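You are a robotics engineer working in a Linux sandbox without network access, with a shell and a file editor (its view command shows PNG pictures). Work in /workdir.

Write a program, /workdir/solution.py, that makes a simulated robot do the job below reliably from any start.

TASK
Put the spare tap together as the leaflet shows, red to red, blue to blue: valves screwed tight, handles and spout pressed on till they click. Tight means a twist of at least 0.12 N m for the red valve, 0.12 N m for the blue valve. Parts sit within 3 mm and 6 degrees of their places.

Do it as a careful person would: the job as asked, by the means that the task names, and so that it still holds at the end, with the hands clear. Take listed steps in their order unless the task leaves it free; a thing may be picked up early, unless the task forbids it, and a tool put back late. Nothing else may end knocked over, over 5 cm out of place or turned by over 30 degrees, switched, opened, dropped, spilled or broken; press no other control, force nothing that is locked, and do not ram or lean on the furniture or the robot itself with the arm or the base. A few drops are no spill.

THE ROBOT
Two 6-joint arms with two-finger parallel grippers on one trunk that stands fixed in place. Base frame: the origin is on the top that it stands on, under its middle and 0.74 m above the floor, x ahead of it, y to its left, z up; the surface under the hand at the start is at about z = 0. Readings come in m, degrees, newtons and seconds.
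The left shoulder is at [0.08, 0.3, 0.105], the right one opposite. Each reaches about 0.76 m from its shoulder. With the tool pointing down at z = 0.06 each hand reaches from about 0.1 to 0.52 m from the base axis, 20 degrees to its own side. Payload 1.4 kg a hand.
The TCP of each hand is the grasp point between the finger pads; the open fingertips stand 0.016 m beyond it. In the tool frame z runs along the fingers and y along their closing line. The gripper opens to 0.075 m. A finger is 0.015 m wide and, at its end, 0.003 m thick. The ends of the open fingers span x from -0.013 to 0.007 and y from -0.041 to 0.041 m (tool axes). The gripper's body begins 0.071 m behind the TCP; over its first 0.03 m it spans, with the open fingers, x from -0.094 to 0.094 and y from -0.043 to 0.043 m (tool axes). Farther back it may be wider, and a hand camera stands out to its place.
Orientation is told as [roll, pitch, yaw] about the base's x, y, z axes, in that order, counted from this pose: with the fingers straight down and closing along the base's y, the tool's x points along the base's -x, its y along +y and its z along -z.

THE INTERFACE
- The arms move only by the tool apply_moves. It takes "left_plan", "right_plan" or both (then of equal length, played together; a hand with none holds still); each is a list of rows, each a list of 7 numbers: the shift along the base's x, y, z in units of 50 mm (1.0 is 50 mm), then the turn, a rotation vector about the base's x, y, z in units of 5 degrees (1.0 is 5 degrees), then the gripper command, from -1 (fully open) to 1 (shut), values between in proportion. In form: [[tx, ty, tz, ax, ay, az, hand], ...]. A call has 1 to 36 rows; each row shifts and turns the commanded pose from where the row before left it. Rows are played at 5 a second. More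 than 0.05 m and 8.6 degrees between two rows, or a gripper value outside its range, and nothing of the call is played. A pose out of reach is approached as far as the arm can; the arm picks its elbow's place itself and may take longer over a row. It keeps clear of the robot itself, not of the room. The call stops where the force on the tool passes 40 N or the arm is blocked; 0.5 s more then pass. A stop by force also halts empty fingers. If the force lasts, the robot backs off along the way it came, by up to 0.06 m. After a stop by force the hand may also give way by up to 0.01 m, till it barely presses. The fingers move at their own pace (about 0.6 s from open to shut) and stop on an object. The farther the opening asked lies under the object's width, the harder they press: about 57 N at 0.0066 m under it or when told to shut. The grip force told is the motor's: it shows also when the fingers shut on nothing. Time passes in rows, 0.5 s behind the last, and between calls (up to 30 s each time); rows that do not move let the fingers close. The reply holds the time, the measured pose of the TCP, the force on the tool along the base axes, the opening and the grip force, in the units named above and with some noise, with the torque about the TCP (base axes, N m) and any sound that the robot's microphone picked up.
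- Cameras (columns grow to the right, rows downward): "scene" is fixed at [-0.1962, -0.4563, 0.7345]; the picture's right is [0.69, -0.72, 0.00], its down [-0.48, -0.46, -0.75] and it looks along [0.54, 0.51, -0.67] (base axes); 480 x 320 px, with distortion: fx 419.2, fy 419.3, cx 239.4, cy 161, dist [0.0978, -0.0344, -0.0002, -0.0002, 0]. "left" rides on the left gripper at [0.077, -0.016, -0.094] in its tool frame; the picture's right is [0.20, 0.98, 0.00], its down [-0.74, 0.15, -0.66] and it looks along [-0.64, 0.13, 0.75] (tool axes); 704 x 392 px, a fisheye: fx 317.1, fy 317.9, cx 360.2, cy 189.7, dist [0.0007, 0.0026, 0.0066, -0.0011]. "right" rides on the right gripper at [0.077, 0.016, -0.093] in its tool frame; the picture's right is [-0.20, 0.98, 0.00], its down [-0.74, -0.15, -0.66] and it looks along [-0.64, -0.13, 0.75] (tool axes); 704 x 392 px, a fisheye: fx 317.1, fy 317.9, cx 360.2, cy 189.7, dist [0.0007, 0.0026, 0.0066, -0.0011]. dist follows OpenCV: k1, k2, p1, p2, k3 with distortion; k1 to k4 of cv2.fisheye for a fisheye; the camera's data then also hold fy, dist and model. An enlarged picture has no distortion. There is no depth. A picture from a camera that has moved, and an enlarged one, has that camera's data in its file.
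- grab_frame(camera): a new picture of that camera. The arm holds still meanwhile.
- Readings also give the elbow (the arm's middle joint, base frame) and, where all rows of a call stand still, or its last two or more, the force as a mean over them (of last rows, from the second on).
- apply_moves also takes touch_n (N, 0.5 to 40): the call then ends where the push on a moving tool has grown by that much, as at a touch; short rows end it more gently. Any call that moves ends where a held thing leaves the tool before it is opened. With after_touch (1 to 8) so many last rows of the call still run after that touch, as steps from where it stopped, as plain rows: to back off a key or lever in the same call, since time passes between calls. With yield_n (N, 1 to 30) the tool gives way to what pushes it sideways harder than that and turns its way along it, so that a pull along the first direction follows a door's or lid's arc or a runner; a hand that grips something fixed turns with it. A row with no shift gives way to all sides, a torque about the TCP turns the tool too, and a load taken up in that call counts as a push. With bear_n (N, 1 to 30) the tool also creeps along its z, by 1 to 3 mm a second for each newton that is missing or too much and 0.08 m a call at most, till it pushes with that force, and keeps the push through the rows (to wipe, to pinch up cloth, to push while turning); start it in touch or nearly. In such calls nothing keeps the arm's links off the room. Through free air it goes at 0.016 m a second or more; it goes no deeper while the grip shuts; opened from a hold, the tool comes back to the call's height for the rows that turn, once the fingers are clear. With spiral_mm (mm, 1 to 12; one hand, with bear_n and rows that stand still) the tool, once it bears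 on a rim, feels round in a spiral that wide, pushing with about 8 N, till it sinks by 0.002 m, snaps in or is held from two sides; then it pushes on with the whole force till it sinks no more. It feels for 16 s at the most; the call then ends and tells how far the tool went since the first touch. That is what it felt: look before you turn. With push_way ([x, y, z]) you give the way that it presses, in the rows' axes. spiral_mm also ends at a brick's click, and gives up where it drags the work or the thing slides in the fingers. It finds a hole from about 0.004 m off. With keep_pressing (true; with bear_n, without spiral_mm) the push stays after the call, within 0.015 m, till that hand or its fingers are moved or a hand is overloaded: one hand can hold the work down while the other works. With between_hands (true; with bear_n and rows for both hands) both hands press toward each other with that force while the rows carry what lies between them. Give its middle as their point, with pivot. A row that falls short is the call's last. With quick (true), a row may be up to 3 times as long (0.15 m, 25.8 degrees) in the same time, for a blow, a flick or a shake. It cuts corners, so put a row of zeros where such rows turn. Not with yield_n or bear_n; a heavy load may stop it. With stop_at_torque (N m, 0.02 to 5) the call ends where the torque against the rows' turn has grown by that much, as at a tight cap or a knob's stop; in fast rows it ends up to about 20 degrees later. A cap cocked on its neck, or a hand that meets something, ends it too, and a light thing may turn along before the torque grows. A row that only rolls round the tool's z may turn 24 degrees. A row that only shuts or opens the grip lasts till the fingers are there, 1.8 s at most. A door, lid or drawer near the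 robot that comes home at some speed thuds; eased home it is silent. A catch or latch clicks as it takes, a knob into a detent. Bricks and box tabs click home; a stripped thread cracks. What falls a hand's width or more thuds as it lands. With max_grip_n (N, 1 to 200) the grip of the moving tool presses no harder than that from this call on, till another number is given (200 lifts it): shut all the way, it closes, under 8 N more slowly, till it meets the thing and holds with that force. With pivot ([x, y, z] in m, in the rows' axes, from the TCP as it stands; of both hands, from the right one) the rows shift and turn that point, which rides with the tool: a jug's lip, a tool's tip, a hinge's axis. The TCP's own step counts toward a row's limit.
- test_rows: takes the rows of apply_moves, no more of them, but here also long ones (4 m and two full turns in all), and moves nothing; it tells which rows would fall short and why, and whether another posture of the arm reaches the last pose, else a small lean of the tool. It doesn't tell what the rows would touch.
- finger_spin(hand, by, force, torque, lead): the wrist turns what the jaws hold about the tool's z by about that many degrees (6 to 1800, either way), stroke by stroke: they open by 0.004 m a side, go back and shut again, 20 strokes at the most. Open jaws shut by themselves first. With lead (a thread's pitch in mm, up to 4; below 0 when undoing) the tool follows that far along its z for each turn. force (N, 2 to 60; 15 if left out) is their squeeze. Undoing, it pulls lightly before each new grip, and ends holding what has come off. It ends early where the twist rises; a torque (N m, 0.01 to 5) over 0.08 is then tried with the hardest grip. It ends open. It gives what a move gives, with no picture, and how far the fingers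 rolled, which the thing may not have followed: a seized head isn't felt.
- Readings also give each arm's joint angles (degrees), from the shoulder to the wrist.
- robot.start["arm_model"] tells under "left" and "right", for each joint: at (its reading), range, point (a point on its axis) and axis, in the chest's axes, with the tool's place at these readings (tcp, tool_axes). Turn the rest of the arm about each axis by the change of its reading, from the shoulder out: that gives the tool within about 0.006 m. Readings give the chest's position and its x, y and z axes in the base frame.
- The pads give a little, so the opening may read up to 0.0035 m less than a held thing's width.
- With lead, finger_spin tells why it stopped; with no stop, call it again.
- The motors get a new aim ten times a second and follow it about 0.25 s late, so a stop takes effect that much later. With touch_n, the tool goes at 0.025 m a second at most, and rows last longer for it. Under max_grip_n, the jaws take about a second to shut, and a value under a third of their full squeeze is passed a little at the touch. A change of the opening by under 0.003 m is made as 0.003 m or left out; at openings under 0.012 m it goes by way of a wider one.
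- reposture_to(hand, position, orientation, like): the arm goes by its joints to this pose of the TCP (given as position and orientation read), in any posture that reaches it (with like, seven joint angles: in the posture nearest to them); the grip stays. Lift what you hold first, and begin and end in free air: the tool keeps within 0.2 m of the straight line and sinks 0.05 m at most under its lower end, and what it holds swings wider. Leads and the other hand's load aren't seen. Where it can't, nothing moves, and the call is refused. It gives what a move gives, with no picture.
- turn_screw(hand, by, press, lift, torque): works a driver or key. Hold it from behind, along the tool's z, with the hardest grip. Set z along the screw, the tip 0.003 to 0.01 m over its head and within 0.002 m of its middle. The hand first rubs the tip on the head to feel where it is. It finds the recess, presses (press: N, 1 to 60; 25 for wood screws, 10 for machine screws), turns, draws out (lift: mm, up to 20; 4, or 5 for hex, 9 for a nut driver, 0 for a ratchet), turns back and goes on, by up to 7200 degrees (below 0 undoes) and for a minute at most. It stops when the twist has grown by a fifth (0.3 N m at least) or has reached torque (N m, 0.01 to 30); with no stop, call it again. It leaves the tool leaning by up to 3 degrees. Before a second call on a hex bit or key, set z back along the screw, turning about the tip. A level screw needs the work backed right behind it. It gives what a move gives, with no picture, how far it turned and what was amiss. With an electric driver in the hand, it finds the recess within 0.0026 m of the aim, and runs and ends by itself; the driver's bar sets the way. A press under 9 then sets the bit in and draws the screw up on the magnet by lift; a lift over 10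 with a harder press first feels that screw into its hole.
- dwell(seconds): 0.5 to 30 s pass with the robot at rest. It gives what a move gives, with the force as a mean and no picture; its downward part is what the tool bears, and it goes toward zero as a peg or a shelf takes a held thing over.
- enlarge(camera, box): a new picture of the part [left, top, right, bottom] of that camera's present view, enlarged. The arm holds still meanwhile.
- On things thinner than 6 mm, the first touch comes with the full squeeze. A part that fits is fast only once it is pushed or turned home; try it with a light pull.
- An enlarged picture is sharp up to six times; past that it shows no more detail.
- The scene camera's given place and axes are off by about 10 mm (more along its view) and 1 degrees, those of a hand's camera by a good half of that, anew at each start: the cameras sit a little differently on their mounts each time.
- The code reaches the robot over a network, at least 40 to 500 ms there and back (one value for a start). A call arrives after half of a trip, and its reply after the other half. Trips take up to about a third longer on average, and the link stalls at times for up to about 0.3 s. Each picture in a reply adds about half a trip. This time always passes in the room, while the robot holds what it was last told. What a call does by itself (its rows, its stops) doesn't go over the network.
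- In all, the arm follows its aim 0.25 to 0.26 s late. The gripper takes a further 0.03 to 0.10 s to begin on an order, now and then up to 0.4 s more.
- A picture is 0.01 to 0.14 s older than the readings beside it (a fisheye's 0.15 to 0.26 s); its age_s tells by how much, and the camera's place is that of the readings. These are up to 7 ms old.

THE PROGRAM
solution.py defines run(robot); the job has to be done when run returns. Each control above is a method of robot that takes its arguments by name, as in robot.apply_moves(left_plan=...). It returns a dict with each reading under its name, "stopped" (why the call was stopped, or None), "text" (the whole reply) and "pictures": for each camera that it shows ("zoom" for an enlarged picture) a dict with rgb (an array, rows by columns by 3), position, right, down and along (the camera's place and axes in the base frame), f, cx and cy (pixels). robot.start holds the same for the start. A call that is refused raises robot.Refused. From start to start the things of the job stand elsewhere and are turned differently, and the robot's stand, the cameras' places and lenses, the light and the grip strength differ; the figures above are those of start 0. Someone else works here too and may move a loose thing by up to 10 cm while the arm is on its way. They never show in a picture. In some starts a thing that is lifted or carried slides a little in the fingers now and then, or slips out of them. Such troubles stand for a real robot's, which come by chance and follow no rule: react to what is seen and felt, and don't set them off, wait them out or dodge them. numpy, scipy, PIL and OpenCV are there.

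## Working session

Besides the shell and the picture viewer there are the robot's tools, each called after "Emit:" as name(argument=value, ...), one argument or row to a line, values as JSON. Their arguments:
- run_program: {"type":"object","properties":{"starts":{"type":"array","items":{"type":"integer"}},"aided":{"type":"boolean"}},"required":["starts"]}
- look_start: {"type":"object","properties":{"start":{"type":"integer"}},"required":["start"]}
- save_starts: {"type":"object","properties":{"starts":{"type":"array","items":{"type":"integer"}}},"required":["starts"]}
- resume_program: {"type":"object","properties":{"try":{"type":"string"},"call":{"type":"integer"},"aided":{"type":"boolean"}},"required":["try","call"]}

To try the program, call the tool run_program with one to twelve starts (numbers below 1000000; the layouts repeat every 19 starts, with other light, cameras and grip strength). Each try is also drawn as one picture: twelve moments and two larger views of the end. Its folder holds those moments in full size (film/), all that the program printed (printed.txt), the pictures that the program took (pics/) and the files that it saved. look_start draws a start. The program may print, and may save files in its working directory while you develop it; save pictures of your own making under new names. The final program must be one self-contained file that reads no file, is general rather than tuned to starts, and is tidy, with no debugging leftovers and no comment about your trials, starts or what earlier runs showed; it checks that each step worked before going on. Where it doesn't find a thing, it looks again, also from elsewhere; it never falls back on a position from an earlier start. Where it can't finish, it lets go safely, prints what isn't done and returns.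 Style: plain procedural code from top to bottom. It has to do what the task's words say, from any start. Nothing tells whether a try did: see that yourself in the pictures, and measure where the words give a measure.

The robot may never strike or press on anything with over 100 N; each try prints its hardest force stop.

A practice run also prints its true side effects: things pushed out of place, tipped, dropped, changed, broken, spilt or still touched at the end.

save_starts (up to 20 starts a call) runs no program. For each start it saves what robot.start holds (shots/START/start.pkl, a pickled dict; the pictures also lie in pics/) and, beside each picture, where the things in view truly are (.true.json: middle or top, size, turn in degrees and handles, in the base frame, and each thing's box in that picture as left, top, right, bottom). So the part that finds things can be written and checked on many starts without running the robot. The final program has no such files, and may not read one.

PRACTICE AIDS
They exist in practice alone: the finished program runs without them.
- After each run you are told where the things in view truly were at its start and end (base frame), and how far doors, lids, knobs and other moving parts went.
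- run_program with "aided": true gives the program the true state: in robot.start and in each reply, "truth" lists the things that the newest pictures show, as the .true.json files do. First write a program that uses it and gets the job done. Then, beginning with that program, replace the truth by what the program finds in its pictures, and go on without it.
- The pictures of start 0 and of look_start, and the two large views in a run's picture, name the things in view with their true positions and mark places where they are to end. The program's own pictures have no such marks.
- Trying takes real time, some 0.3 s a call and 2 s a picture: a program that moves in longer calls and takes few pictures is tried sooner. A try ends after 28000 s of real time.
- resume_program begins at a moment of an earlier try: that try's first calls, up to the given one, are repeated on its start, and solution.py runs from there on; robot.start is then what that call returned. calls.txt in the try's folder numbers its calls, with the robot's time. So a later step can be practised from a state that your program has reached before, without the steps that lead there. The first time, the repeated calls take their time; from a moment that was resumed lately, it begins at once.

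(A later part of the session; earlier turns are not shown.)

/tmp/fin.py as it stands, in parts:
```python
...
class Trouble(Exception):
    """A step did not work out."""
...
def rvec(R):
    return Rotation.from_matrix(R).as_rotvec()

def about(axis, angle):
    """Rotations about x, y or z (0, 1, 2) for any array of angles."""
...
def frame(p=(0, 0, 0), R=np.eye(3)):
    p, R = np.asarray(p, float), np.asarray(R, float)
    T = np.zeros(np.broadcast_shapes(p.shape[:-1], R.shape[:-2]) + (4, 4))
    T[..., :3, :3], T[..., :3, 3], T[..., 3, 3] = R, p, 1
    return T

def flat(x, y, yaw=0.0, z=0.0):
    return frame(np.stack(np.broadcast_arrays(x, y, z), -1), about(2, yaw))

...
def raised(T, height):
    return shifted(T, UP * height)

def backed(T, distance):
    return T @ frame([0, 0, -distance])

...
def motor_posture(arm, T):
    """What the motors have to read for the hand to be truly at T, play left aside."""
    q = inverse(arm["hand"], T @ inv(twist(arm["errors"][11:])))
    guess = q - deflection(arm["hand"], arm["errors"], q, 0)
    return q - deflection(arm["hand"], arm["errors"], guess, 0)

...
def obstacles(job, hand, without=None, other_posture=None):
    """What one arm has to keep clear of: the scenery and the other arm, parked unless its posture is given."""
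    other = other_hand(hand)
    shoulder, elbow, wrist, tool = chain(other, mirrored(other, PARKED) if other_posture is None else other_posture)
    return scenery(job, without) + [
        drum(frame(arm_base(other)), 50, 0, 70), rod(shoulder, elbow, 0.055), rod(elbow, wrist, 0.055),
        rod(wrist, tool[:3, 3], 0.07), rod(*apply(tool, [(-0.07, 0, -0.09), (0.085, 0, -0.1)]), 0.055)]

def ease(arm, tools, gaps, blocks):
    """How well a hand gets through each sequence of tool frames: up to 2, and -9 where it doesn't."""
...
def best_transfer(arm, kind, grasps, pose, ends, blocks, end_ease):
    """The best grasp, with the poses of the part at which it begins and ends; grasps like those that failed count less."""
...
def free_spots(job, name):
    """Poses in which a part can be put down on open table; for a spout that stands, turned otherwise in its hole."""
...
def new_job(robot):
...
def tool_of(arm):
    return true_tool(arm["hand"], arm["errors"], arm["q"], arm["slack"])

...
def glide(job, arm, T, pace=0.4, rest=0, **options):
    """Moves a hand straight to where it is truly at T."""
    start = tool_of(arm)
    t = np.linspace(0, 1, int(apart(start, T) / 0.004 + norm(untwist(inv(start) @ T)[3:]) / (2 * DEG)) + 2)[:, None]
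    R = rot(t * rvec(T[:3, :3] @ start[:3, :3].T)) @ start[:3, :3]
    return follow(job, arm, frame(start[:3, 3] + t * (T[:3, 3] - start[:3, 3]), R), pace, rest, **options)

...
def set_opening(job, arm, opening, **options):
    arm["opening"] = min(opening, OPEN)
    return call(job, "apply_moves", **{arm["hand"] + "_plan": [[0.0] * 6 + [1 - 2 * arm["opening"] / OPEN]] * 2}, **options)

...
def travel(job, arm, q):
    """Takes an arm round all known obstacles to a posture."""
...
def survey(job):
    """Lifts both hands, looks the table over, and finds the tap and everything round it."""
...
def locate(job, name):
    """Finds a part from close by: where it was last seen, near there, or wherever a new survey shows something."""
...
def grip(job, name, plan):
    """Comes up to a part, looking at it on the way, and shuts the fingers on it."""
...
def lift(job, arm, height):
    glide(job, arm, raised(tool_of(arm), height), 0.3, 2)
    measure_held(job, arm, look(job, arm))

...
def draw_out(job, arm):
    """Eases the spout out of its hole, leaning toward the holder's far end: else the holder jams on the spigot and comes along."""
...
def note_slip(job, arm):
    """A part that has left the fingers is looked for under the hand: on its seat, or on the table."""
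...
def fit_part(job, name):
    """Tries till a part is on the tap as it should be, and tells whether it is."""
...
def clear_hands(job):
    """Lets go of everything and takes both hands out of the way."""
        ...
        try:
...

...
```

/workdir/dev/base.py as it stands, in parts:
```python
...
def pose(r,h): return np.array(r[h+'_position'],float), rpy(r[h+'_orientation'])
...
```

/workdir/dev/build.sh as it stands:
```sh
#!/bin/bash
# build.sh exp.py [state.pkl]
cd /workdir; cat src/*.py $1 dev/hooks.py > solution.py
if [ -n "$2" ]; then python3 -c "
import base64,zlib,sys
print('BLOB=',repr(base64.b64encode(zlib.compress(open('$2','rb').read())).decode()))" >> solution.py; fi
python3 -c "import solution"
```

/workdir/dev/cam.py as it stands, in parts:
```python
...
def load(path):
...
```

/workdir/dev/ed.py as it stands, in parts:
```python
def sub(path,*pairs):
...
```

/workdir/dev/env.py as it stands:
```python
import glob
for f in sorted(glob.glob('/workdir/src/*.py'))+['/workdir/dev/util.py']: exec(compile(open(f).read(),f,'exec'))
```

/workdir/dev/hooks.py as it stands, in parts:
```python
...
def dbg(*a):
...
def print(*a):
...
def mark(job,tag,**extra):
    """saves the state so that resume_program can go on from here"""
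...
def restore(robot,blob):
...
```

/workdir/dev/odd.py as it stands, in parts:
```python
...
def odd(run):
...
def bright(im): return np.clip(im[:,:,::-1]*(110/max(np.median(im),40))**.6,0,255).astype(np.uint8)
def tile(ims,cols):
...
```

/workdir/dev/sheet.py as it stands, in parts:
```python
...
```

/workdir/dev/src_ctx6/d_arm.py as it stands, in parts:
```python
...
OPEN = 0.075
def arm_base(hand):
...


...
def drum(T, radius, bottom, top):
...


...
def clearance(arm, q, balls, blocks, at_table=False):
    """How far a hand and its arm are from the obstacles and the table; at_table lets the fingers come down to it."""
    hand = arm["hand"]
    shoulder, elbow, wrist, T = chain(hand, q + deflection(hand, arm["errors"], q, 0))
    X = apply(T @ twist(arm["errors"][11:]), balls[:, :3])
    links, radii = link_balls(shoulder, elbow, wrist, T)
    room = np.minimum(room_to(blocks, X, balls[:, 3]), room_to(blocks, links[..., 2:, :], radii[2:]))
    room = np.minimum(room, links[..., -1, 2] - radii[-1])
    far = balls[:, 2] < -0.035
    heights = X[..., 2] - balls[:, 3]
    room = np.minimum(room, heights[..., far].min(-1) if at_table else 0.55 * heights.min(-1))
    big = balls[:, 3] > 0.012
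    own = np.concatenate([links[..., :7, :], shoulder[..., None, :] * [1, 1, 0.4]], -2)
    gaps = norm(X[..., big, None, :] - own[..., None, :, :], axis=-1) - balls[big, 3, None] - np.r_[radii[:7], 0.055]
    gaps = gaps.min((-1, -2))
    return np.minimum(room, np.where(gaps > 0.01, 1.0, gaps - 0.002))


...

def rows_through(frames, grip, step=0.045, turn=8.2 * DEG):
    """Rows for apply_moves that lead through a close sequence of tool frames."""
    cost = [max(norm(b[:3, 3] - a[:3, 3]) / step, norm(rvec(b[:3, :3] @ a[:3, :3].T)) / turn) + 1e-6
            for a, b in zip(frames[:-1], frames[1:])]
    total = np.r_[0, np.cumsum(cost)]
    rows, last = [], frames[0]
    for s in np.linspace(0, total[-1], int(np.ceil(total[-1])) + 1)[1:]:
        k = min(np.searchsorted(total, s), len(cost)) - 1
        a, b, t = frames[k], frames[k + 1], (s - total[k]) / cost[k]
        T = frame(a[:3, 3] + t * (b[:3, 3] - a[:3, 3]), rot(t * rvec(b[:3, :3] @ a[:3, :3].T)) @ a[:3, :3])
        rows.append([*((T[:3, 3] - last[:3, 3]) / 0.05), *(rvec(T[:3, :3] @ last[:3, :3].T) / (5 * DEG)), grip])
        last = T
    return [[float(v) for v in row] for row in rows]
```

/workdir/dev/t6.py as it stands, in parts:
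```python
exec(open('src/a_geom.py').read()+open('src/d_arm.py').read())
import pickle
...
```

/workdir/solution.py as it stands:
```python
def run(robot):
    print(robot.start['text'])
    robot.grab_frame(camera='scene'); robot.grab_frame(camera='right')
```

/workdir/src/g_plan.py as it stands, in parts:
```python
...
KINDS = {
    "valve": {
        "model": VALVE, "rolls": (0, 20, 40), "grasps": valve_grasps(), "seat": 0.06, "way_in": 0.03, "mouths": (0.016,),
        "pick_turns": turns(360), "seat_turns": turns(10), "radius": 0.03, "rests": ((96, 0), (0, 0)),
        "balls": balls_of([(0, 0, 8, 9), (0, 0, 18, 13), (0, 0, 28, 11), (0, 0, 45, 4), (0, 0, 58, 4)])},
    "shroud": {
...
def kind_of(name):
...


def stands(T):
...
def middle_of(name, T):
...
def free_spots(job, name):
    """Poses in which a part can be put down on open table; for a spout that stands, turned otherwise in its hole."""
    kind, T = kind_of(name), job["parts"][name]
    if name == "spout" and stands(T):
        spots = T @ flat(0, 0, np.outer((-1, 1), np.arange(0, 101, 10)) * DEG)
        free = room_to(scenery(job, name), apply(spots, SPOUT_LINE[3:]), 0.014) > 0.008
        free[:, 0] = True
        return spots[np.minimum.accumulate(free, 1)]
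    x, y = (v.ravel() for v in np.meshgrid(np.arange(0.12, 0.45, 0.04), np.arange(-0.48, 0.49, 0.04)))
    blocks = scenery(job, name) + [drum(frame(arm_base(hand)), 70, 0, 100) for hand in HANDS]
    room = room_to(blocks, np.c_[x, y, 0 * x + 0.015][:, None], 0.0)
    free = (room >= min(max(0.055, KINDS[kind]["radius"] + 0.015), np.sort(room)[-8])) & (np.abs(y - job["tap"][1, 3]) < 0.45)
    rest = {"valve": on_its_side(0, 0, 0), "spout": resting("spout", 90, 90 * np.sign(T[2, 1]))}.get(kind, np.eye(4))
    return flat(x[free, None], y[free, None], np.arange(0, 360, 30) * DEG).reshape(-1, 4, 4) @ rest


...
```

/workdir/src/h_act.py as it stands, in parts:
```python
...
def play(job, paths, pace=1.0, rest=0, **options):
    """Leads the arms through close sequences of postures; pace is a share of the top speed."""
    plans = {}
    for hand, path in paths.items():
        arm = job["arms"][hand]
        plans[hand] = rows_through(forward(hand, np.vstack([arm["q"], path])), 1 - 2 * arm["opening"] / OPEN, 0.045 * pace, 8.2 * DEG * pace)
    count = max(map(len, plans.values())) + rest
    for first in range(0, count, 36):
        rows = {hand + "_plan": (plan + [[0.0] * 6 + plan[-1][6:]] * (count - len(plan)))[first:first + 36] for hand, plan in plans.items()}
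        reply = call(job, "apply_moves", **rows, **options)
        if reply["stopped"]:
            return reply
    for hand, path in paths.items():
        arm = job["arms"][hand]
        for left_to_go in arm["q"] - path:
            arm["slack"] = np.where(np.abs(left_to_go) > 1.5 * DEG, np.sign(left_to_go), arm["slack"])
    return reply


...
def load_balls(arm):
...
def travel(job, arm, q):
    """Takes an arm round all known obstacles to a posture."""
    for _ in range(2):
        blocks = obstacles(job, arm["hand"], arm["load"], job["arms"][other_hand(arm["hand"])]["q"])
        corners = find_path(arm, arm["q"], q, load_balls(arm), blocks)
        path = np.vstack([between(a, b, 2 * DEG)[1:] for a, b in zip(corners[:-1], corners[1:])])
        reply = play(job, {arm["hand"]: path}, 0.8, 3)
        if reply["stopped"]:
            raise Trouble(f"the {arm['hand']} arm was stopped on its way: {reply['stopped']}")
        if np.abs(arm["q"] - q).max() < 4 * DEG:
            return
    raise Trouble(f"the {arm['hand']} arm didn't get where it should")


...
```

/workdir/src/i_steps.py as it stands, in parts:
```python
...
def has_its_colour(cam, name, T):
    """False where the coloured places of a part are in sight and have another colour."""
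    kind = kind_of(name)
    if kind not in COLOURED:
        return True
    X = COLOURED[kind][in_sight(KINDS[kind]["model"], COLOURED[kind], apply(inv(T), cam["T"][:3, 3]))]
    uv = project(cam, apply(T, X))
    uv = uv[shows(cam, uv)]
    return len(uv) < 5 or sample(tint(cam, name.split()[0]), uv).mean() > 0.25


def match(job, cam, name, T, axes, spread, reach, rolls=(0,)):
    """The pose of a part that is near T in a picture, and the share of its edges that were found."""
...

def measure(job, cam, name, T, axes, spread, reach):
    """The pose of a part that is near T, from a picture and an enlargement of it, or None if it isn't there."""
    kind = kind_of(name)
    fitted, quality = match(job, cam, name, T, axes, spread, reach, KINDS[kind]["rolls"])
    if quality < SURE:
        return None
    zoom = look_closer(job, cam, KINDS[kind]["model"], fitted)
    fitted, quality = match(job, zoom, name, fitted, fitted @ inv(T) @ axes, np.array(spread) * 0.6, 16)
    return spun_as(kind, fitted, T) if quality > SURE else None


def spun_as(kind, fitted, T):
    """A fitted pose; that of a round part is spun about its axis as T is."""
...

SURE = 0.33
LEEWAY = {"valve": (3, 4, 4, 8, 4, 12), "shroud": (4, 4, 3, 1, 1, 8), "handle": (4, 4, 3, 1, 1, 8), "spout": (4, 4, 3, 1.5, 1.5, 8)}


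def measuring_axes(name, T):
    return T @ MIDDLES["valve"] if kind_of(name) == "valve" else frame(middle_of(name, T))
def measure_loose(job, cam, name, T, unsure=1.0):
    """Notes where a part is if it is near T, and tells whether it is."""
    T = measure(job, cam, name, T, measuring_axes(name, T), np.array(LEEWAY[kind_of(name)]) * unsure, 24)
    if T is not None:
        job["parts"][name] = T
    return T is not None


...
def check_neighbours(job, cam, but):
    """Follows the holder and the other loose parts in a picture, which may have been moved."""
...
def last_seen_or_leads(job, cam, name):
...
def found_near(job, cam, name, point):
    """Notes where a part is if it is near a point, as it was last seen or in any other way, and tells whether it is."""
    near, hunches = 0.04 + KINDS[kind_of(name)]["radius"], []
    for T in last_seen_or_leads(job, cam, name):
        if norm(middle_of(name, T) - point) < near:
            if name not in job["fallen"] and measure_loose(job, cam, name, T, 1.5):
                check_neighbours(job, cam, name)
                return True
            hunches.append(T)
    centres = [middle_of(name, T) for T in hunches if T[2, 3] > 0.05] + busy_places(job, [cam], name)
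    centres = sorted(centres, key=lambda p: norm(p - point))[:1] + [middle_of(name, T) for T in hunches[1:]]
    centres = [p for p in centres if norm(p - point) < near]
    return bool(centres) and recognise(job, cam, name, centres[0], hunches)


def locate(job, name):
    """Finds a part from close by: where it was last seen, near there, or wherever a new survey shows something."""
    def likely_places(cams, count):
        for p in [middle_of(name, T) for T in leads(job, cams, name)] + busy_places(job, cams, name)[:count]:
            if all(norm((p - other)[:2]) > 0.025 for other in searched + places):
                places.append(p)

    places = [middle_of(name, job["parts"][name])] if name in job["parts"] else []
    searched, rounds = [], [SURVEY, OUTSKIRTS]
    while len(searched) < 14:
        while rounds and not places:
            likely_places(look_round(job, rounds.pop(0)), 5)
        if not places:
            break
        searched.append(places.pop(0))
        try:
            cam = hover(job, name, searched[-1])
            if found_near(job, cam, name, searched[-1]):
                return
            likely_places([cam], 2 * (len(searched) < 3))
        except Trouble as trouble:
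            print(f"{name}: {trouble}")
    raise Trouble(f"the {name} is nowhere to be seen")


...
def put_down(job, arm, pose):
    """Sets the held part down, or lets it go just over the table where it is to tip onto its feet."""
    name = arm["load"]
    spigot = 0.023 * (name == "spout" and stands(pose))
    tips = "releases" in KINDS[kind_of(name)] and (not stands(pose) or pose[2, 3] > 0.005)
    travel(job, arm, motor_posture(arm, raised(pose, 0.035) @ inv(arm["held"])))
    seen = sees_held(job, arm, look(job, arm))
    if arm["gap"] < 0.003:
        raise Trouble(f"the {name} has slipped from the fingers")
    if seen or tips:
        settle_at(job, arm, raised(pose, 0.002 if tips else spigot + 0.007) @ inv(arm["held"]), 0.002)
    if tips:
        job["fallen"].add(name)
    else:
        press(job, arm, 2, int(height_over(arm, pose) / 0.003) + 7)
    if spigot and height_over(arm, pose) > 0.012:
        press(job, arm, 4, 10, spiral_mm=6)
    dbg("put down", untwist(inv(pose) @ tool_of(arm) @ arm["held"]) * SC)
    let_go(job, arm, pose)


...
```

```bash
cd /workdir && cp -r src dev/src_ctx8 && python3 - <<'E'
exec(open('dev/ed.py').read())
sub('d_arm.py','''np.r_[radii[:7], 0.055]''','''np.r_[0.062, radii[1:7], 0.062]''',
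'''def rows_through(frames, grip, step=0.045, turn=8.2 * DEG):
    """Rows for apply_moves that lead through a close sequence of tool frames."""
    cost = [max(norm(b[:3, 3] - a[:3, 3]) / step, norm(rvec(b[:3, :3] @ a[:3, :3].T)) / turn) + 1e-6
            for a, b in zip(frames[:-1], frames[1:])]
''','''def rows_through(frames, grip, pace):
    """Rows for apply_moves that lead through a close sequence of tool frames; pace is a share of the top speed, for all steps or each."""
    cost = np.array([max(norm(b[:3, 3] - a[:3, 3]) / 0.045, norm(rvec(b[:3, :3] @ a[:3, :3].T)) / (8.2 * DEG)) + 1e-6
                     for a, b in zip(frames[:-1], frames[1:])]) / pace
''')
sub('h_act.py','''    """Leads the arms through close sequences of postures; pace is a share of the top speed."""''','''    """Leads the arms through close sequences of postures."""''',
'1 - 2 * arm["opening"] / OPEN, 0.045 * pace, 8.2 * DEG * pace)','1 - 2 * arm["opening"] / OPEN, pace)',
'''    """Takes an arm round all known obstacles to a posture."""''','''    """Takes an arm round all known obstacles to a posture, the slower the nearer it is to them."""''',
'''        reply = play(job, {arm["hand"]: path}, 0.8, 3)
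''','''        pace = np.interp(clearance(arm, path, load_balls(arm), blocks), (0.015, 0.06), (0.3, 0.8))
        reply = play(job, {arm["hand"]: path}, pace, 3)
''')
sub('g_plan.py','drum(frame(arm_base(hand)), 70, 0, 100)','drum(frame(arm_base(hand)), 95, 0, 100)')
sub('i_steps.py','''def measure(job, cam, name, T, axes, spread, reach):
''','''SURE = 0.33


def measure(job, cam, name, T, axes, spread, reach, sure=SURE):
''','''    if quality < SURE:
        return None''','''    if quality < sure:
        return None''','''if quality > SURE else None


def spun_as''','''if quality > sure else None


def spun_as''','''SURE = 0.33
LEEWAY''','''LEEWAY''',
'''np.array(LEEWAY[kind_of(name)]) * unsure, 24)''','''np.array(LEEWAY[kind_of(name)]) * unsure, 24, 0.4 if name == "spout" else SURE)''',
'''    near, hunches = 0.04 + KINDS[kind_of(name)]["radius"], []
    for T in last_seen_or_leads(job, cam, name):
        if norm(middle_of(name, T) - point) < near:
            if name not in job["fallen"] and measure_loose(job, cam, name, T, 1.5):
                check_neighbours(job, cam, name)
                return True
            hunches.append(T)
''','''    kind = kind_of(name)
    near = 0.04 + KINDS[kind]["radius"]
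    hunches = [T for T in last_seen_or_leads(job, cam, name) if norm(middle_of(name, T) - point) < near]
    if hunches and name not in job["fallen"]:
        best = max(hunches, key=lambda T: match(job, cam, name, T, measuring_axes(name, T), LEEWAY[kind], 24, KINDS[kind]["rolls"])[1])
        if measure_loose(job, cam, name, best, 1.5):
            check_neighbours(job, cam, name)
            return True
''',
'''    while len(searched) < 14:
''','''    for _ in range(16):
''',
'''        except Trouble as trouble:
            print(f"{name}: {trouble}")
    raise Trouble(f"the {name} is nowhere''','''        except Trouble as trouble:
            searched.pop()
            print(f"{name}: {trouble}")
    raise Trouble(f"the {name} is nowhere''',
'''    tips = "releases" in KINDS[kind_of(name)] and (not stands(pose) or pose[2, 3] > 0.005)
''','''    tips = "releases" in KINDS[kind_of(name)] and (pose[2, 2] < 0.99 or pose[2, 3] > 0.005)
''')
E
cat src/e_calib.py | sed -n 1,134p
```

```text
# ---------------------------------------------------------------- where the hands truly are

# An arm's errors: joint zeros (6), sag per N m (4), play in the joints (1), seat of the hand (6).
USUAL_ERRORS = np.r_[[0] * 6, 0.11, 0.22, 0.3, 0.0, 0.1, [0] * 6] * DEG
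ERROR_SPREAD = np.r_[np.array([1, 1, 1.5, 2, 1.5, 1.5, 0.04, 0.12, 0.3, 0.5, 0.12]) * DEG, [1.2 * MM] * 3, [0.4 * DEG] * 3]
SIGHTING_NOISE = np.diag(np.r_[[0.8 * MM] * 3, [0.15 * DEG] * 3] ** 2)


def weight_torques(hand, q):
    """Roughly what the arm's own weight puts on its shoulder, elbow, wrist pitch and wrist sway."""
    shoulder, elbow, wrist, T = chain(hand, q)
    sway = T[..., :3, 3] - T[..., :3, :3] @ WRIST_TO_TCP
    grip = T[..., :3, 3] + T[..., :3, :3] @ [-0.03, 0, -0.11]
    masses = [((shoulder + elbow) / 2, 1.2), ((elbow + wrist) / 2, 1.0), ((wrist + sway) / 2, 0.45), (grip, 1.0)]
    plane = about(2, q[..., 0]) @ about(1, q[..., 1:4].sum(-1) - np.pi)
    joints = [(shoulder, plane[..., 1]), (elbow, plane[..., 1]), (wrist, plane[..., 1]), (sway, plane[..., 0])]
    return np.stack([sum((np.cross(at - point, -9.8 * mass * UP) * axis).sum(-1) for at, mass in masses[k:])
                     for k, (point, axis) in enumerate(joints)], -1)


def deflection(hand, errors, q, slack):
    sag = np.zeros(q.shape)
    sag[..., 1:5] = errors[6:10] * weight_torques(hand, q)
    return errors[:6] + sag - errors[10] * slack


def true_tool(hand, errors, q, slack):
    return forward(hand, q + deflection(hand, errors, q, slack)) @ twist(errors[11:])


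def motor_posture(arm, T):
    """What the motors have to read for the hand to be truly at T, play left aside."""
    q = inverse(arm["hand"], T @ inv(twist(arm["errors"][11:])))
    guess = q - deflection(arm["hand"], arm["errors"], q, 0)
    return q - deflection(arm["hand"], arm["errors"], guess, 0)


def camera_mount(hand, cams):
    """The camera's true seat on the hand, from the open fingers in pictures whose poses are in the tool frame."""
    model = finger_edges(hand, OPEN)
    X, D = edges_in(cams[0], model, np.eye(4), 7)
    n = with_normals(cams[0], np.eye(4), X, D)[1]
    steps = np.arange(-24, 24.1, 1.2) * MM
    shifts = np.stack(np.meshgrid(steps, steps, steps), -1).reshape(-1, 3)
    shifts = shifts[norm(shifts, axis=1) < 0.03]
    uv = project(cams[0], X + shifts[:, None])
    score = np.mean([edge_scores(cam, uv, n, 1.5).mean(1) for cam in cams], 0) - 100 * (shifts ** 2).sum(1)
    T = frame(shifts[score.argmax()])
    T = fit(cams, model, T, [0.01] * 3 + [0.4 * DEG] * 3, (3, 2, 1.5, 1.1), prior=np.eye(4))[0]
    return inv(T) @ cams[0]["T"]


def note_sighting(job, cam, T, H):
    arm = job["arms"][cam["hand"]]
    weight = np.linalg.cholesky(inv(inv(0.3 * H + np.eye(6)) + SIGHTING_NOISE)).T
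    arm["sightings"].append((cam["q"], cam["slack"], inv(T) @ cam["tool"], weight))


def calibrate(job):
    """Finds the tap's place and both arms' errors that explain all sightings of the tap."""
    arms, n = list(job["arms"].values()), len(USUAL_ERRORS)
    seen = [[np.array(column) for column in zip(*arm["sightings"])] for arm in arms]

    def misfits(x):
        out = [x[3:]]
        for arm, sightings, scaled in zip(arms, seen, x[3:].reshape(2, n)):
            if sightings:
                q, slack, tool_from_tap, weight = sightings
                tool = true_tool(arm["hand"], USUAL_ERRORS + scaled * ERROR_SPREAD, q, slack)
                misfit = weight @ untwist(tool_from_tap @ inv(tool) @ flat(*x[:3]))[..., None]
                out.append((misfit / (1 + (misfit ** 2).sum(1, keepdims=True) / 20) ** 0.4).ravel())
        return np.concatenate(out)

    x = np.r_[job["tap"][:2, 3], yaw_of(job["tap"]), np.ravel([(a["errors"] - USUAL_ERRORS) / ERROR_SPREAD for a in arms])]
    x = least_squares(misfits, x, x_scale=np.r_[0.01, 0.01, 0.02, np.ones(2 * n)], max_nfev=25, ftol=1e-4).x
    change, job["tap"] = flat(*x[:3]) @ inv(job["tap"]), flat(*x[:3])
    for poses in (job["parts"], job["things"]):
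        poses.update({name: change @ T for name, T in poses.items()})
    for arm, scaled in zip(arms, x[3:].reshape(2, n)):
        arm["errors"] = USUAL_ERRORS + scaled * ERROR_SPREAD


def aim_camera(job, cam):
    """Sets a picture's pose by the best present knowledge of its arm."""
    arm = job["arms"][cam["hand"]]
    cam["tool"] = true_tool(cam["hand"], arm["errors"], cam["q"], cam["slack"])
    cam["T"] = cam["tool"] @ arm["mount"]
    cam["hidden"] = cam["blind"] | hand_mask(cam, cam["tool"], cam["gap"])
    return cam


def stands_level(T, within=0.04):
    return abs(T[2, 3]) < within and angle_between(T[:3, 2], UP) < within * 4


def in_view(cam, model, T):
    """The share of a shape's edges that lie in the picture."""
    X = outline(model, apply(inv(T), cam["T"][:3, 3]), 0.004)[0]
    return shows(cam, project(cam, apply(T, X))).mean()


def red_to_the_left(cam, T):
    """The tap's pose, turned so that the post with the red band is on its y axis."""
    band = 0.0202 * about(2, np.arange(0, 360, 10) * DEG)[..., 0] + [0, 0, 0.065]
    redness = [sample(tint(cam, "red") - tint(cam, "blue"), project(cam, apply(T, band + [0, y, 0]))).sum() for y in (0.078, -0.078)]
    return T if redness[0] >= redness[1] else T @ flat(0, 0, np.pi)


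def find_tap(job, cams):
    """Finds the tap in the pictures and calibrates the arms by it."""
    tried = []
    for cam in cams:
        for T in boards(cam, TAP_BOARD[:2], TAP_BOARD[2], 3):
            if in_view(cam, TAP, T) > 0.6:
                T, quality, _ = fit_anyhow(cam, TAP, T)
                if stands_level(T):
                    tried.append((quality, red_to_the_left(cam, T)))
    if not tried or max(quality for quality, _ in tried) < 0.5:
        raise Trouble("the tap isn't in sight")
    quality, T = max(tried, key=lambda found: found[0])
    job["tap"] = flat(*T[:2, 3], yaw_of(T))
    for reach, share in ((50, 0.9), (24, 0.8)):
        for arm in job["arms"].values():
            arm["sightings"] = []
        for cam in cams:
            if in_view(cam, TAP, job["tap"]) > 0.4:
                T, found, H = fit_anyhow(cam, TAP, job["tap"], reach)
                if found > share * min(quality, 0.65):
                    note_sighting(job, cam, T, H)
        calibrate(job)
        for cam in cams:
            aim_camera(job, cam)
```

Emit:
look_start(
  start=22,
)

```text
time: 0.0
left_position: [0.3895, 0.219, 0.131]
left_orientation: [-0.4, -0.3, -0.2]
left_wrist_force: [-1.0, 0.0, -0.4]
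left_torque: [0.01, 0.0, -0.01]
left_finger_gap: 0.075
left_gripper_force: 0.0
left_joint angles: [12.1, 24.6, 0.0, 73.2, 81.8, 89.7, 12.0]
left_elbow: [0.187, 0.2729, 0.3449]
right_position: [0.3976, -0.2979, 0.1308]
right_orientation: [0.1, 0.1, -0.1]
right_wrist_force: [0.6, 0.8, -0.6]
right_torque: [0.01, 0.02, 0.0]
right_finger_gap: 0.075
right_gripper_force: 0.1
right_joint angles: [0.3, 24.9, 0.0, 72.8, 82.4, 89.9, 0.4]
right_elbow: [0.1909, -0.299, 0.344]
chest position: [0.0001, -0.0002, 0.105]
chest axes: [[1.0, 0.0, 0.0], [0.0, 1.0, 0.0], [0.0, 0.0, 1.0]]
pictures: runs/031_start22/pics/000_scene.png, runs/031_start22/pics/000_right.png, runs/031_start22/pics/000_left.png
```

```bash
cd /workdir && cat dev/util.py src/b_parts.py; ls shots/ 2>/dev/null | tr '\n' ' '; cat shots/3/pics/*scene*.true.json 2>/dev/null | head -c 3000
```

```text
import pickle,glob,sys,time,json
sys.path.insert(0,'/workdir/dev')
from sheet import sheet
np.set_printoptions(precision=2,suppress=True,linewidth=200,legacy="1.25")
def show(*a): pass
dbg=print
SC=np.array([1e3]*3+[1/DEG]*3)
def draw(cam,items,scale=1,gain=1,mask=False):
    im=cam['rgb'][:,:,::-1].astype(float)*gain
    if mask: im[cam['hidden']]=im[cam['hidden']]*.6+[60,0,0]
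    im=cv2.resize(np.clip(im,0,255).astype(np.uint8),None,fx=scale,fy=scale,interpolation=cv2.INTER_CUBIC)
    for model,T in items:
        X,D=edges_in(cam,model,T,3)
        for u in (project(cam,apply(T,X))+.5)*scale-.5: cv2.circle(im,(int(round(u[0])),int(round(u[1]))),0 if scale<3 else 1,(0,255,0),-1)
    return im
def read_tool(r,h): return frame(r[h+'_position'],Rotation.from_euler('xyz',r[h+'_orientation'],degrees=True).as_matrix()@DOWN)
def views(path):
    out=[]; hist={h:[] for h in HANDS}
    for n,k,r in pickle.load(open(path+'/log.pkl','rb')):
        if 'left_position' in r:
            R=r
            for h in HANDS: hist[h].append(inverse(h,read_tool(r,h)))
        if n in('grab_frame','enlarge') and k['camera']!='scene':
            h=k['camera']; c=prepare(camera_of(list(r['pictures'].values())[0])); c.update(hand=h,tool=read_tool(R,h),gap=R[h+'_finger_gap'],hist=list(hist[h]),truth=r.get('truth')); out.append(c)
    return out
def refine(data,fn,G,spread,sigmas=(3,2,1.5,1,1,1),px=3):
    G=dict(G); G0=dict(G); keys=list(spread); groups=[]
    for d in data:
        if not any(d['g'] is g for g in groups): groups.append(d['g'])
    N=len(keys)+6*len(groups)
    for sigma in sigmas:
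      for it in range(2):
        H=np.zeros((N,N)); b=np.zeros(N); q=[]
        for d in data:
            c=d['c']; T=d['g']['T']; o=len(keys)+6*[g is d['g'] for g in groups].index(True)
            eye=apply(inv(T),c['T'][:3,3]); step=px*d.get('k',1)*norm(eye)/c['f'][0]; m=fn(G)
            X,D=outline(m,eye,step); ok=shows(c,project(c,apply(T,X)))&in_sight(m,X,eye)
            uv,n=with_normals(c,T,X[ok],D[ok]); e,w=nearest_edges(c,uv,n,sigma*d.get('k',1)); q.append(w.mean())
            J=np.zeros((len(uv),N))
            for i,k in enumerate(keys):
                X2,_=outline(fn({**G,k:G[k]+1e-4}),eye,step)
                if len(X2)==len(X): J[:,i]=((project(c,apply(T,X2[ok]))-uv)*n).sum(1)/1e-4
            J[:,o:o+6]=(((project(c,apply(T@NUDGES,X[ok]))-uv)*n).sum(-1)/1e-5).T
            w=w*d.get('w',1)/(sigma*d.get('k',1))**2; H+=J.T@(J*w[:,None]); b+=J.T@(w*e)
        P=1/np.r_[[spread[k] for k in keys],np.concatenate([g['spread'] for g in groups])]**2
        x0=np.r_[[G[k]-G0[k] for k in keys],np.concatenate([untwist(inv(g['T0'])@g['T']) for g in groups])]
        x=np.linalg.solve(H+np.diag(P),b-P*x0)
        for i,k in enumerate(keys): G[k]+=x[i]
        for j,g in enumerate(groups): g['T']=g['T']@twist(x[len(keys)+6*j:][:6])
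    sd=np.sqrt(np.diag(np.linalg.inv(H+np.diag(P))))
    print('quality',np.round(np.mean(q),2),'dict('+', '.join(f'{k}={G[k]:.2f}' for k in G)+')'); print('unsure',{k:round(float(sd[i]),2) for i,k in enumerate(keys) if sd[i]>.25})
    return G
SURVEYS={int(d.split('start')[1]):d for d in sorted(glob.glob('/workdir/runs/008_*')+glob.glob('/workdir/runs/009_*')+glob.glob('/workdir/runs/010_*'))}
def truths(path):
    out=[]
    for n,k,r in pickle.load(open(path+'/log.pkl','rb')):
        for t in r.get('truth') or []:
            if not any(o['name']==t['name'] and norm(np.subtract(o['centre'],t['centre']))<.01 for o in out): out.append(t)
    return out
def offline(path,n=8):
    L=pickle.load(open(path+'/log.pkl','rb')); st=L[0][2]
    job={'arms':{h:dict(hand=h,errors=USUAL_ERRORS.copy(),sightings=[],mount=inv(read_tool(st,h))@camera_of(st['pictures'][h])['T']) for h in HANDS}}
    cams=views(path)[:n]
    for c in cams:
        c['q']=c['hist'][-1]; c['slack']=np.clip((c['hist'][-1]-c['hist'][-2])/(.3*DEG),-1,1)
    for h in HANDS:
        a=job['arms'][h]; a['mount']=camera_mount(h,[{**c,'T':a['mount']} for c in cams if c['hand']==h])
    for c in cams: aim_camera(job,c)
    return job,cams
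def survey(s):
    job,cams,tr=pickle.load(open(f'/workdir/v/survey{s}.pkl','rb'))
    for c in cams: aim_camera(job,prepare(c))
    return job,cams,tr
def crop(im,uv,r,size):
    M=np.array([[size/2/r,0,size/2-uv[0]*size/2/r],[0,size/2/r,size/2-uv[1]*size/2/r]])
    return cv2.warpAffine(im,M,(size,size),flags=cv2.INTER_CUBIC)
def fits_of(run):
    job,fits=pickle.load(open(f'/workdir/runs/{run}/dev.pkl','rb'))
    for f in fits:
        c=f['cam']; prepare(c,c['cast']); c['hidden']=c['blind']|hand_mask(c,c['tool'],c['gap']); f['run']=run
    return job,fits
TAP_BOARD = np.array([45, 135, 22.5]) * MM
TAP = ([box((0, 0, 11.75), (45, 135, 10.75)),
        lathe((0, 0, 0), [(16, 31), (16, 81)], [(16, 81), (7.55, 81)]),
        lathe((0, 0, 46.1), [(9.8, -78), (9.8, 78)], [], about(0, 90 * DEG))]
       + [lathe((x, y, 22.5), [(4.4, 0), (4.4, 1.8)], [(4.4, 1.8)]) for x in (-32, 32) for y in (-122.2, 122.2)]
       + [lathe((0, y, 0), [(27, 22.5), (27, 25.7), (23.9, 30.3), (20, 30.31), (20, 75)],
                [(27, 25.7), (23.9, 30.3), (20, 75), (10.1, 75), (20.2, 60.7), (20.2, 69.5)]) for y in (-78, 78)])
VALVE = [lathe((0, 0, 0), [(7.7, 0), (9.25, 1.5), (9.25, 5.1)], [(7.7, 0), (9.25, 1.5)]),
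         lathe((0, 0, 0), [(9.5, 5.1), (9.5, 16.1)], [(9.5, 5.1)]),
         lathe((0, 0, 0), [(13.45, 16.1), (13.45, 19.2)]),
         hexagon(11, 19.2, 34.6),
         lathe((0, 0, 0), [(9, 34.6), (9, 37.3)], [(9, 35.4), (9, 37.1)]),
         lathe((0, 0, 0), [(3.8, 37.3), (3.8, 61.2), (3, 62)], [(3.8, 61.2)])]
SHROUD = [lathe((0, 0, 0), [(19.85, 0), (19.55, 11.5), (18.55, 19), (16.5, 25.3), (5.55, 27.4)], [(19.85, 0), (15.35, 0), (16.5, 25.3), (5.55, 27.4)])]
HANDLE = ([lathe((0, 0, 0), [(12, 0), (12, 23.7), (10.95, 24.8)], [(12, 0), (5.4, 0), (12, 15.35), (12, 23.7), (10.95, 24.8)]),
           lathe((0, 0, 0), [(9.5, 24.8), (9.5, 25.9), (8.5, 26.8)], [(9.5, 24.8), (8.5, 26.8)])]
          + [lathe((0, 0, 17.4), [(4.7, 10), (4.4, 18), (5.9, 22), (5.9, 25.3), (3, 28.5)], [], about(2, turn * DEG) @ about(1, 90 * DEG))
             for turn in (0, 90, 180, 270)])
SPOUT = [lathe((0, 0, 0), [(7, -23), (7, 0)], [(7, -23)]),
         lathe((0, 0, 0), [(14.1, 0), (14.1, 6), (11.5, 8.5)], [(14.1, 0), (14.1, 6)]),
         lathe((0, 0, 0), [(8.85, 8.5), (8.85, 82.8)], []),
         bow((50, 0, 82.8), 50, 8.85),
         lathe((100, 0, 0), [(10.35, 67), (10.35, 83.8)])]
HOLDER = [box((0, 0, 13.5), (100, 40, 13.5))] + [lathe((x, 0, 26.9), [(9, 0), (9, 0.1)], [(9, 0.1)]) for x in (5, 70)]
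FILTER_BLOCK = [box((0, 0, 12.5), (75, 35, 12.5))]
LEAFLET = [wire([(0, -209, 4), (0, 209, 4), (150, 209, 263), (150, -209, 263), (0, -209, 4)])]


0 1 10 11 12 13 14 15 16 17 18 19 2 20 22 23 3 4 41 5 6 60 7 8 9 {"time_s": 0.0, "things": [{"name": "valve shroud", "centre": [0.192, 0.127, 0.014], "size": [0.039, 0.039, 0.027], "yaw": 67.0, "tilt": 0, "foot_top_z": [0.0, 0.027], "box": [129, 223, 148, 244]}, {"name": "valve shroud", "centre": [0.111, -0.036, 0.014], "size": [0.039, 0.039, 0.027], "yaw": 20.0, "tilt": 0, "foot_top_z": [0.0, 0.027], "box": [210, 209, 227, 228]}, {"name": "red valve", "centre": [0.187, -0.737, 0.011], "size": [0.027, 0.027, 0.062], "yaw": -68.0, "tilt": 100, "foot_top_z": [-0.007, 0.03], "box": [368, 94, 389, 103]}, {"name": "red cross handle", "centre": [0.1, 0.119, 0.014], "size": [0.057, 0.057, 0.027], "yaw": -46.0, "tilt": 0, "foot_top_z": [0.0, 0.027], "box": [148, 244, 175, 269]}, {"name": "blue valve", "centre": [0.421, -0.242, 0.013], "size": [0.027, 0.027, 0.062], "yaw": -97.0, "tilt": 93, "foot_top_z": [-0.002, 0.028], "box": [203, 119, 222, 129]}, {"name": "blue cross handle", "centre": [0.355, 0.08, 0.014], "size": [0.057, 0.057, 0.027], "yaw": -10.0, "tilt": 0, "foot_top_z": [0.0, 0.027], "box": [113, 174, 136, 190]}, {"name": "swan spout", "centre": [0.291, -0.357, 0.025], "size": [0.028, 0.125, 0.166], "yaw": -34.0, "tilt": 101, "foot_top_z": [-0.014, 0.065], "box": [244, 115, 278, 133]}, {"name": "filter spout", "centre": [0.387, 0.348, 0.085], "size": [0.018, 0.085, 0.159], "yaw": -30.0, "tilt": 3, "foot_top_z": [0.004, 0.167], "box": [-7, 186, -1, 193]}, {"name": "hose connector", "centre": [0.32, 0.38, 0.036], "size": [0.019, 0.019, 0.05], "yaw": -90.0, "tilt": 0, "foot_top_z": [0.011, 0.061], "box": [-8, 246, -1, 259]}, {"name":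 "spout holder", "centre": [0.36, 0.38, 0.013], "size": [0.07, 0.15, 0.025], "yaw": -90.0, "tilt": 0, "foot_top_z": [0.0, 0.025], "box": [-8, 213, 22, 279]}, {"name": "valve holder", "centre": [0.236, -0.415, 0.1], "size": [0.2, 0.08, 0.027], "yaw": 10.0, "tilt": 105, "foot_top_z": [0.0, 0.2], "box": [282, 76, 287, 100]}, {"name": "flow knob", "centre": [0.23, 0.38, 0.011], "size": [0.028, 0.028, 0.021], "yaw": -90.0, "tilt": 0, "foot_top_z": [0.0, 0.021], "box": [-3, 280, 19, 300]}, {"name": "tap leaflet", "centre": [0.574, -0.103, 0.133], "size": [0.42, 0.193, 0.265], "yaw": -90.0, "tilt": 0, "foot_top_z": [0.0, 0.265], "box": [38, 11, 220, 166]}, {"name": "filter housing", "centre": [0.425, 0.485, 0.051], "size": [0.056, 0.056, 0.102], "yaw": -90.0, "tilt": 0, "foot_top_z": [0.0, 0.102]}, {"name": "filter housing", "centre": [0.33, 0.485, 0.051], "size": [0.056, 0.056, 0.102], "yaw": -90.0, "tilt": 0, "foot_top_z": [0.0, 0.102]}, {"name": "filter housing", "centre": [0.235, 0.485, 0.051], "size": [0.056, 0.056, 0.102], "yaw": -90.0, "tilt": 0, "foot_top_z": [0.0, 0.102]}]}
```

```bash
cd /workdir && python3 - <<'E'
import json,glob
for s in (3,22,41,60):
    for f in glob.glob(f'shots/{s}/pics/*scene*.true.json'):
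        for t in json.load(open(f))['things']:
            if t['name'] in('swan spout','valve holder','red valve','blue valve'): print(s,t['name'],t['centre'],t['yaw'],t['tilt'],t['foot_top_z'])
E
cat > dev/t44.py <<'E'
exec(open('dev/odd.py').read())
job,cams,tr=survey(3)
print(job['tap'][:3,3])
tile([cv2.resize(bright(c['rgb']),(704,392)) for c in cams if c['hand']=='right'],2)
E
python3 dev/t44.py
```

```text
3 red valve [0.187, -0.737, 0.011] -68.0 100 [-0.007, 0.03]
3 blue valve [0.421, -0.242, 0.013] -97.0 93 [-0.002, 0.028]
3 swan spout [0.291, -0.357, 0.025] -34.0 101 [-0.014, 0.065]
3 valve holder [0.236, -0.415, 0.1] 10.0 105 [0.0, 0.2]
22 red valve [0.187, -0.737, 0.011] -68.0 100 [-0.007, 0.03]
22 blue valve [0.421, -0.242, 0.013] -97.0 93 [-0.002, 0.028]
22 swan spout [0.291, -0.357, 0.025] -34.0 101 [-0.014, 0.065]
22 valve holder [0.236, -0.415, 0.1] 10.0 105 [0.0, 0.2]
41 red valve [0.187, -0.737, 0.011] -68.0 100 [-0.007, 0.03]
41 blue valve [0.421, -0.242, 0.013] -97.0 93 [-0.002, 0.028]
41 swan spout [0.291, -0.357, 0.025] -34.0 101 [-0.014, 0.065]
41 valve holder [0.236, -0.415, 0.1] 10.0 105 [0.0, 0.2]
60 red valve [0.187, -0.737, 0.011] -68.0 100 [-0.007, 0.03]
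60 blue valve [0.421, -0.242, 0.013] -97.0 93 [-0.002, 0.028]
60 swan spout [0.291, -0.357, 0.025] -34.0 101 [-0.014, 0.065]
60 valve holder [0.236, -0.415, 0.1] 10.0 105 [0.0, 0.2]
[ 0.29 -0.11  0.  ]
```

View /workdir/v/a.jpg

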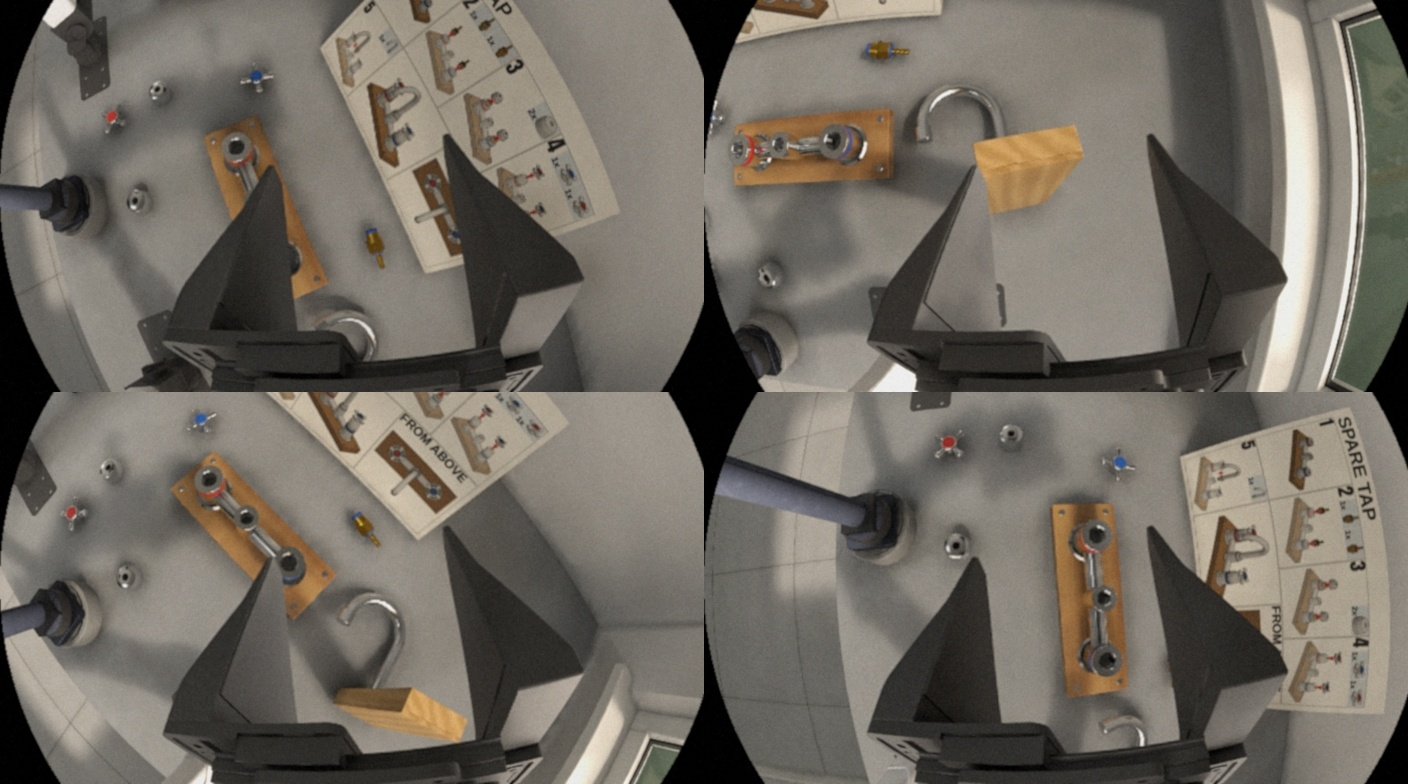

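```bash
cd /workdir && cat > dev/exp11.py <<'E'


def toss(job,name,tilt,rng,on_board=False):
    kind=kind_of(name); locate(job,name); plans=[]; p0=middle_of(name,job['parts'][name])
    for z in (.05,.07,.1,.14):
        spots=free_spots(job,'red shroud'); d=norm(spots[:,:2,3]-p0[:2],axis=1); spots=spots[d<=max(.13,np.sort(d)[60])]; spots=spots[rng.choice(len(spots),40)]
        if on_board: spots=job['tap']@flat(rng.choice([-.035,.035],40),rng.uniform(-.05,.05,40),rng.uniform(0,6.3,40),.03)
        spots=raised(spots,z+.04*(kind=='spout'))@frame(R=about(0 if kind=='spout' else 1,tilt*DEG)@about(2,-45*DEG*(kind=='handle')))@inv(MIDDLES[kind])
        for hand,arm in job['arms'].items():
            blocks=obstacles(job,hand,name)
            plans.append(best_transfer(arm,kind,KINDS[kind]['grasps'],job['parts'][name],spots,blocks,lambda g:ease(arm,(spots[:,None]@g['tool'])[...,None,:,:],g['opening'],blocks)))
        plan=max(plans,key=lambda p:p['score'])
        if plan['score']>-.5: break
    dbg('toss',name,tilt,z,plan['score'])
    if plan['score']<-3: return
    arm=grip(job,name,plan)
    if name=='spout': draw_out(job,arm)
    lift(job,arm,LIFT)
    travel(job,arm,motor_posture(arm,plan['end']@plan['tool']))
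    set_opening(job,arm,OPEN); note_slip(job,arm); print('tossed',name,tilt,on_board)
    glide(job,arm,raised(backed(tool_of(arm),.03),.03))
def run(robot):
    if 'BLOB' in globals():
        job,x=restore(robot,BLOB); todo=x['todo']; skip=True
    else:
        job=new_job(robot); survey(job); skip=False
        rng=np.random.default_rng(int(abs(job['tap'][1,3])*1e5)); t=[(95,150),(150,60),(60,150),(150,95)][rng.integers(4)]
        todo=[('spout',rng.choice([-60,60])),('red valve',20),('red shroud',t[0]),('red handle',rng.choice([65,150,150,110])),('blue shroud',t[1])]
    rng=np.random.default_rng(int(abs(job['tap'][1,3])*1e5)+len(todo))
    for k,(name,tilt) in enumerate(todo):
        try:
            if not skip: toss(job,name,tilt,rng,on_board=name!='spout' and rng.random()<(.6 if 'valve' in name else .25))
        except Trouble as e: print('toss',name,e)
        skip=False
        mark(job,'tossed_'+name.replace(' ','_'),todo=todo[k:])
        print(name,'fitted' if fit_part(job,name) else 'NOT FITTED')
    clear_hands(job)
E
dev/build.sh dev/exp11.py
```

```text
(no output)
```

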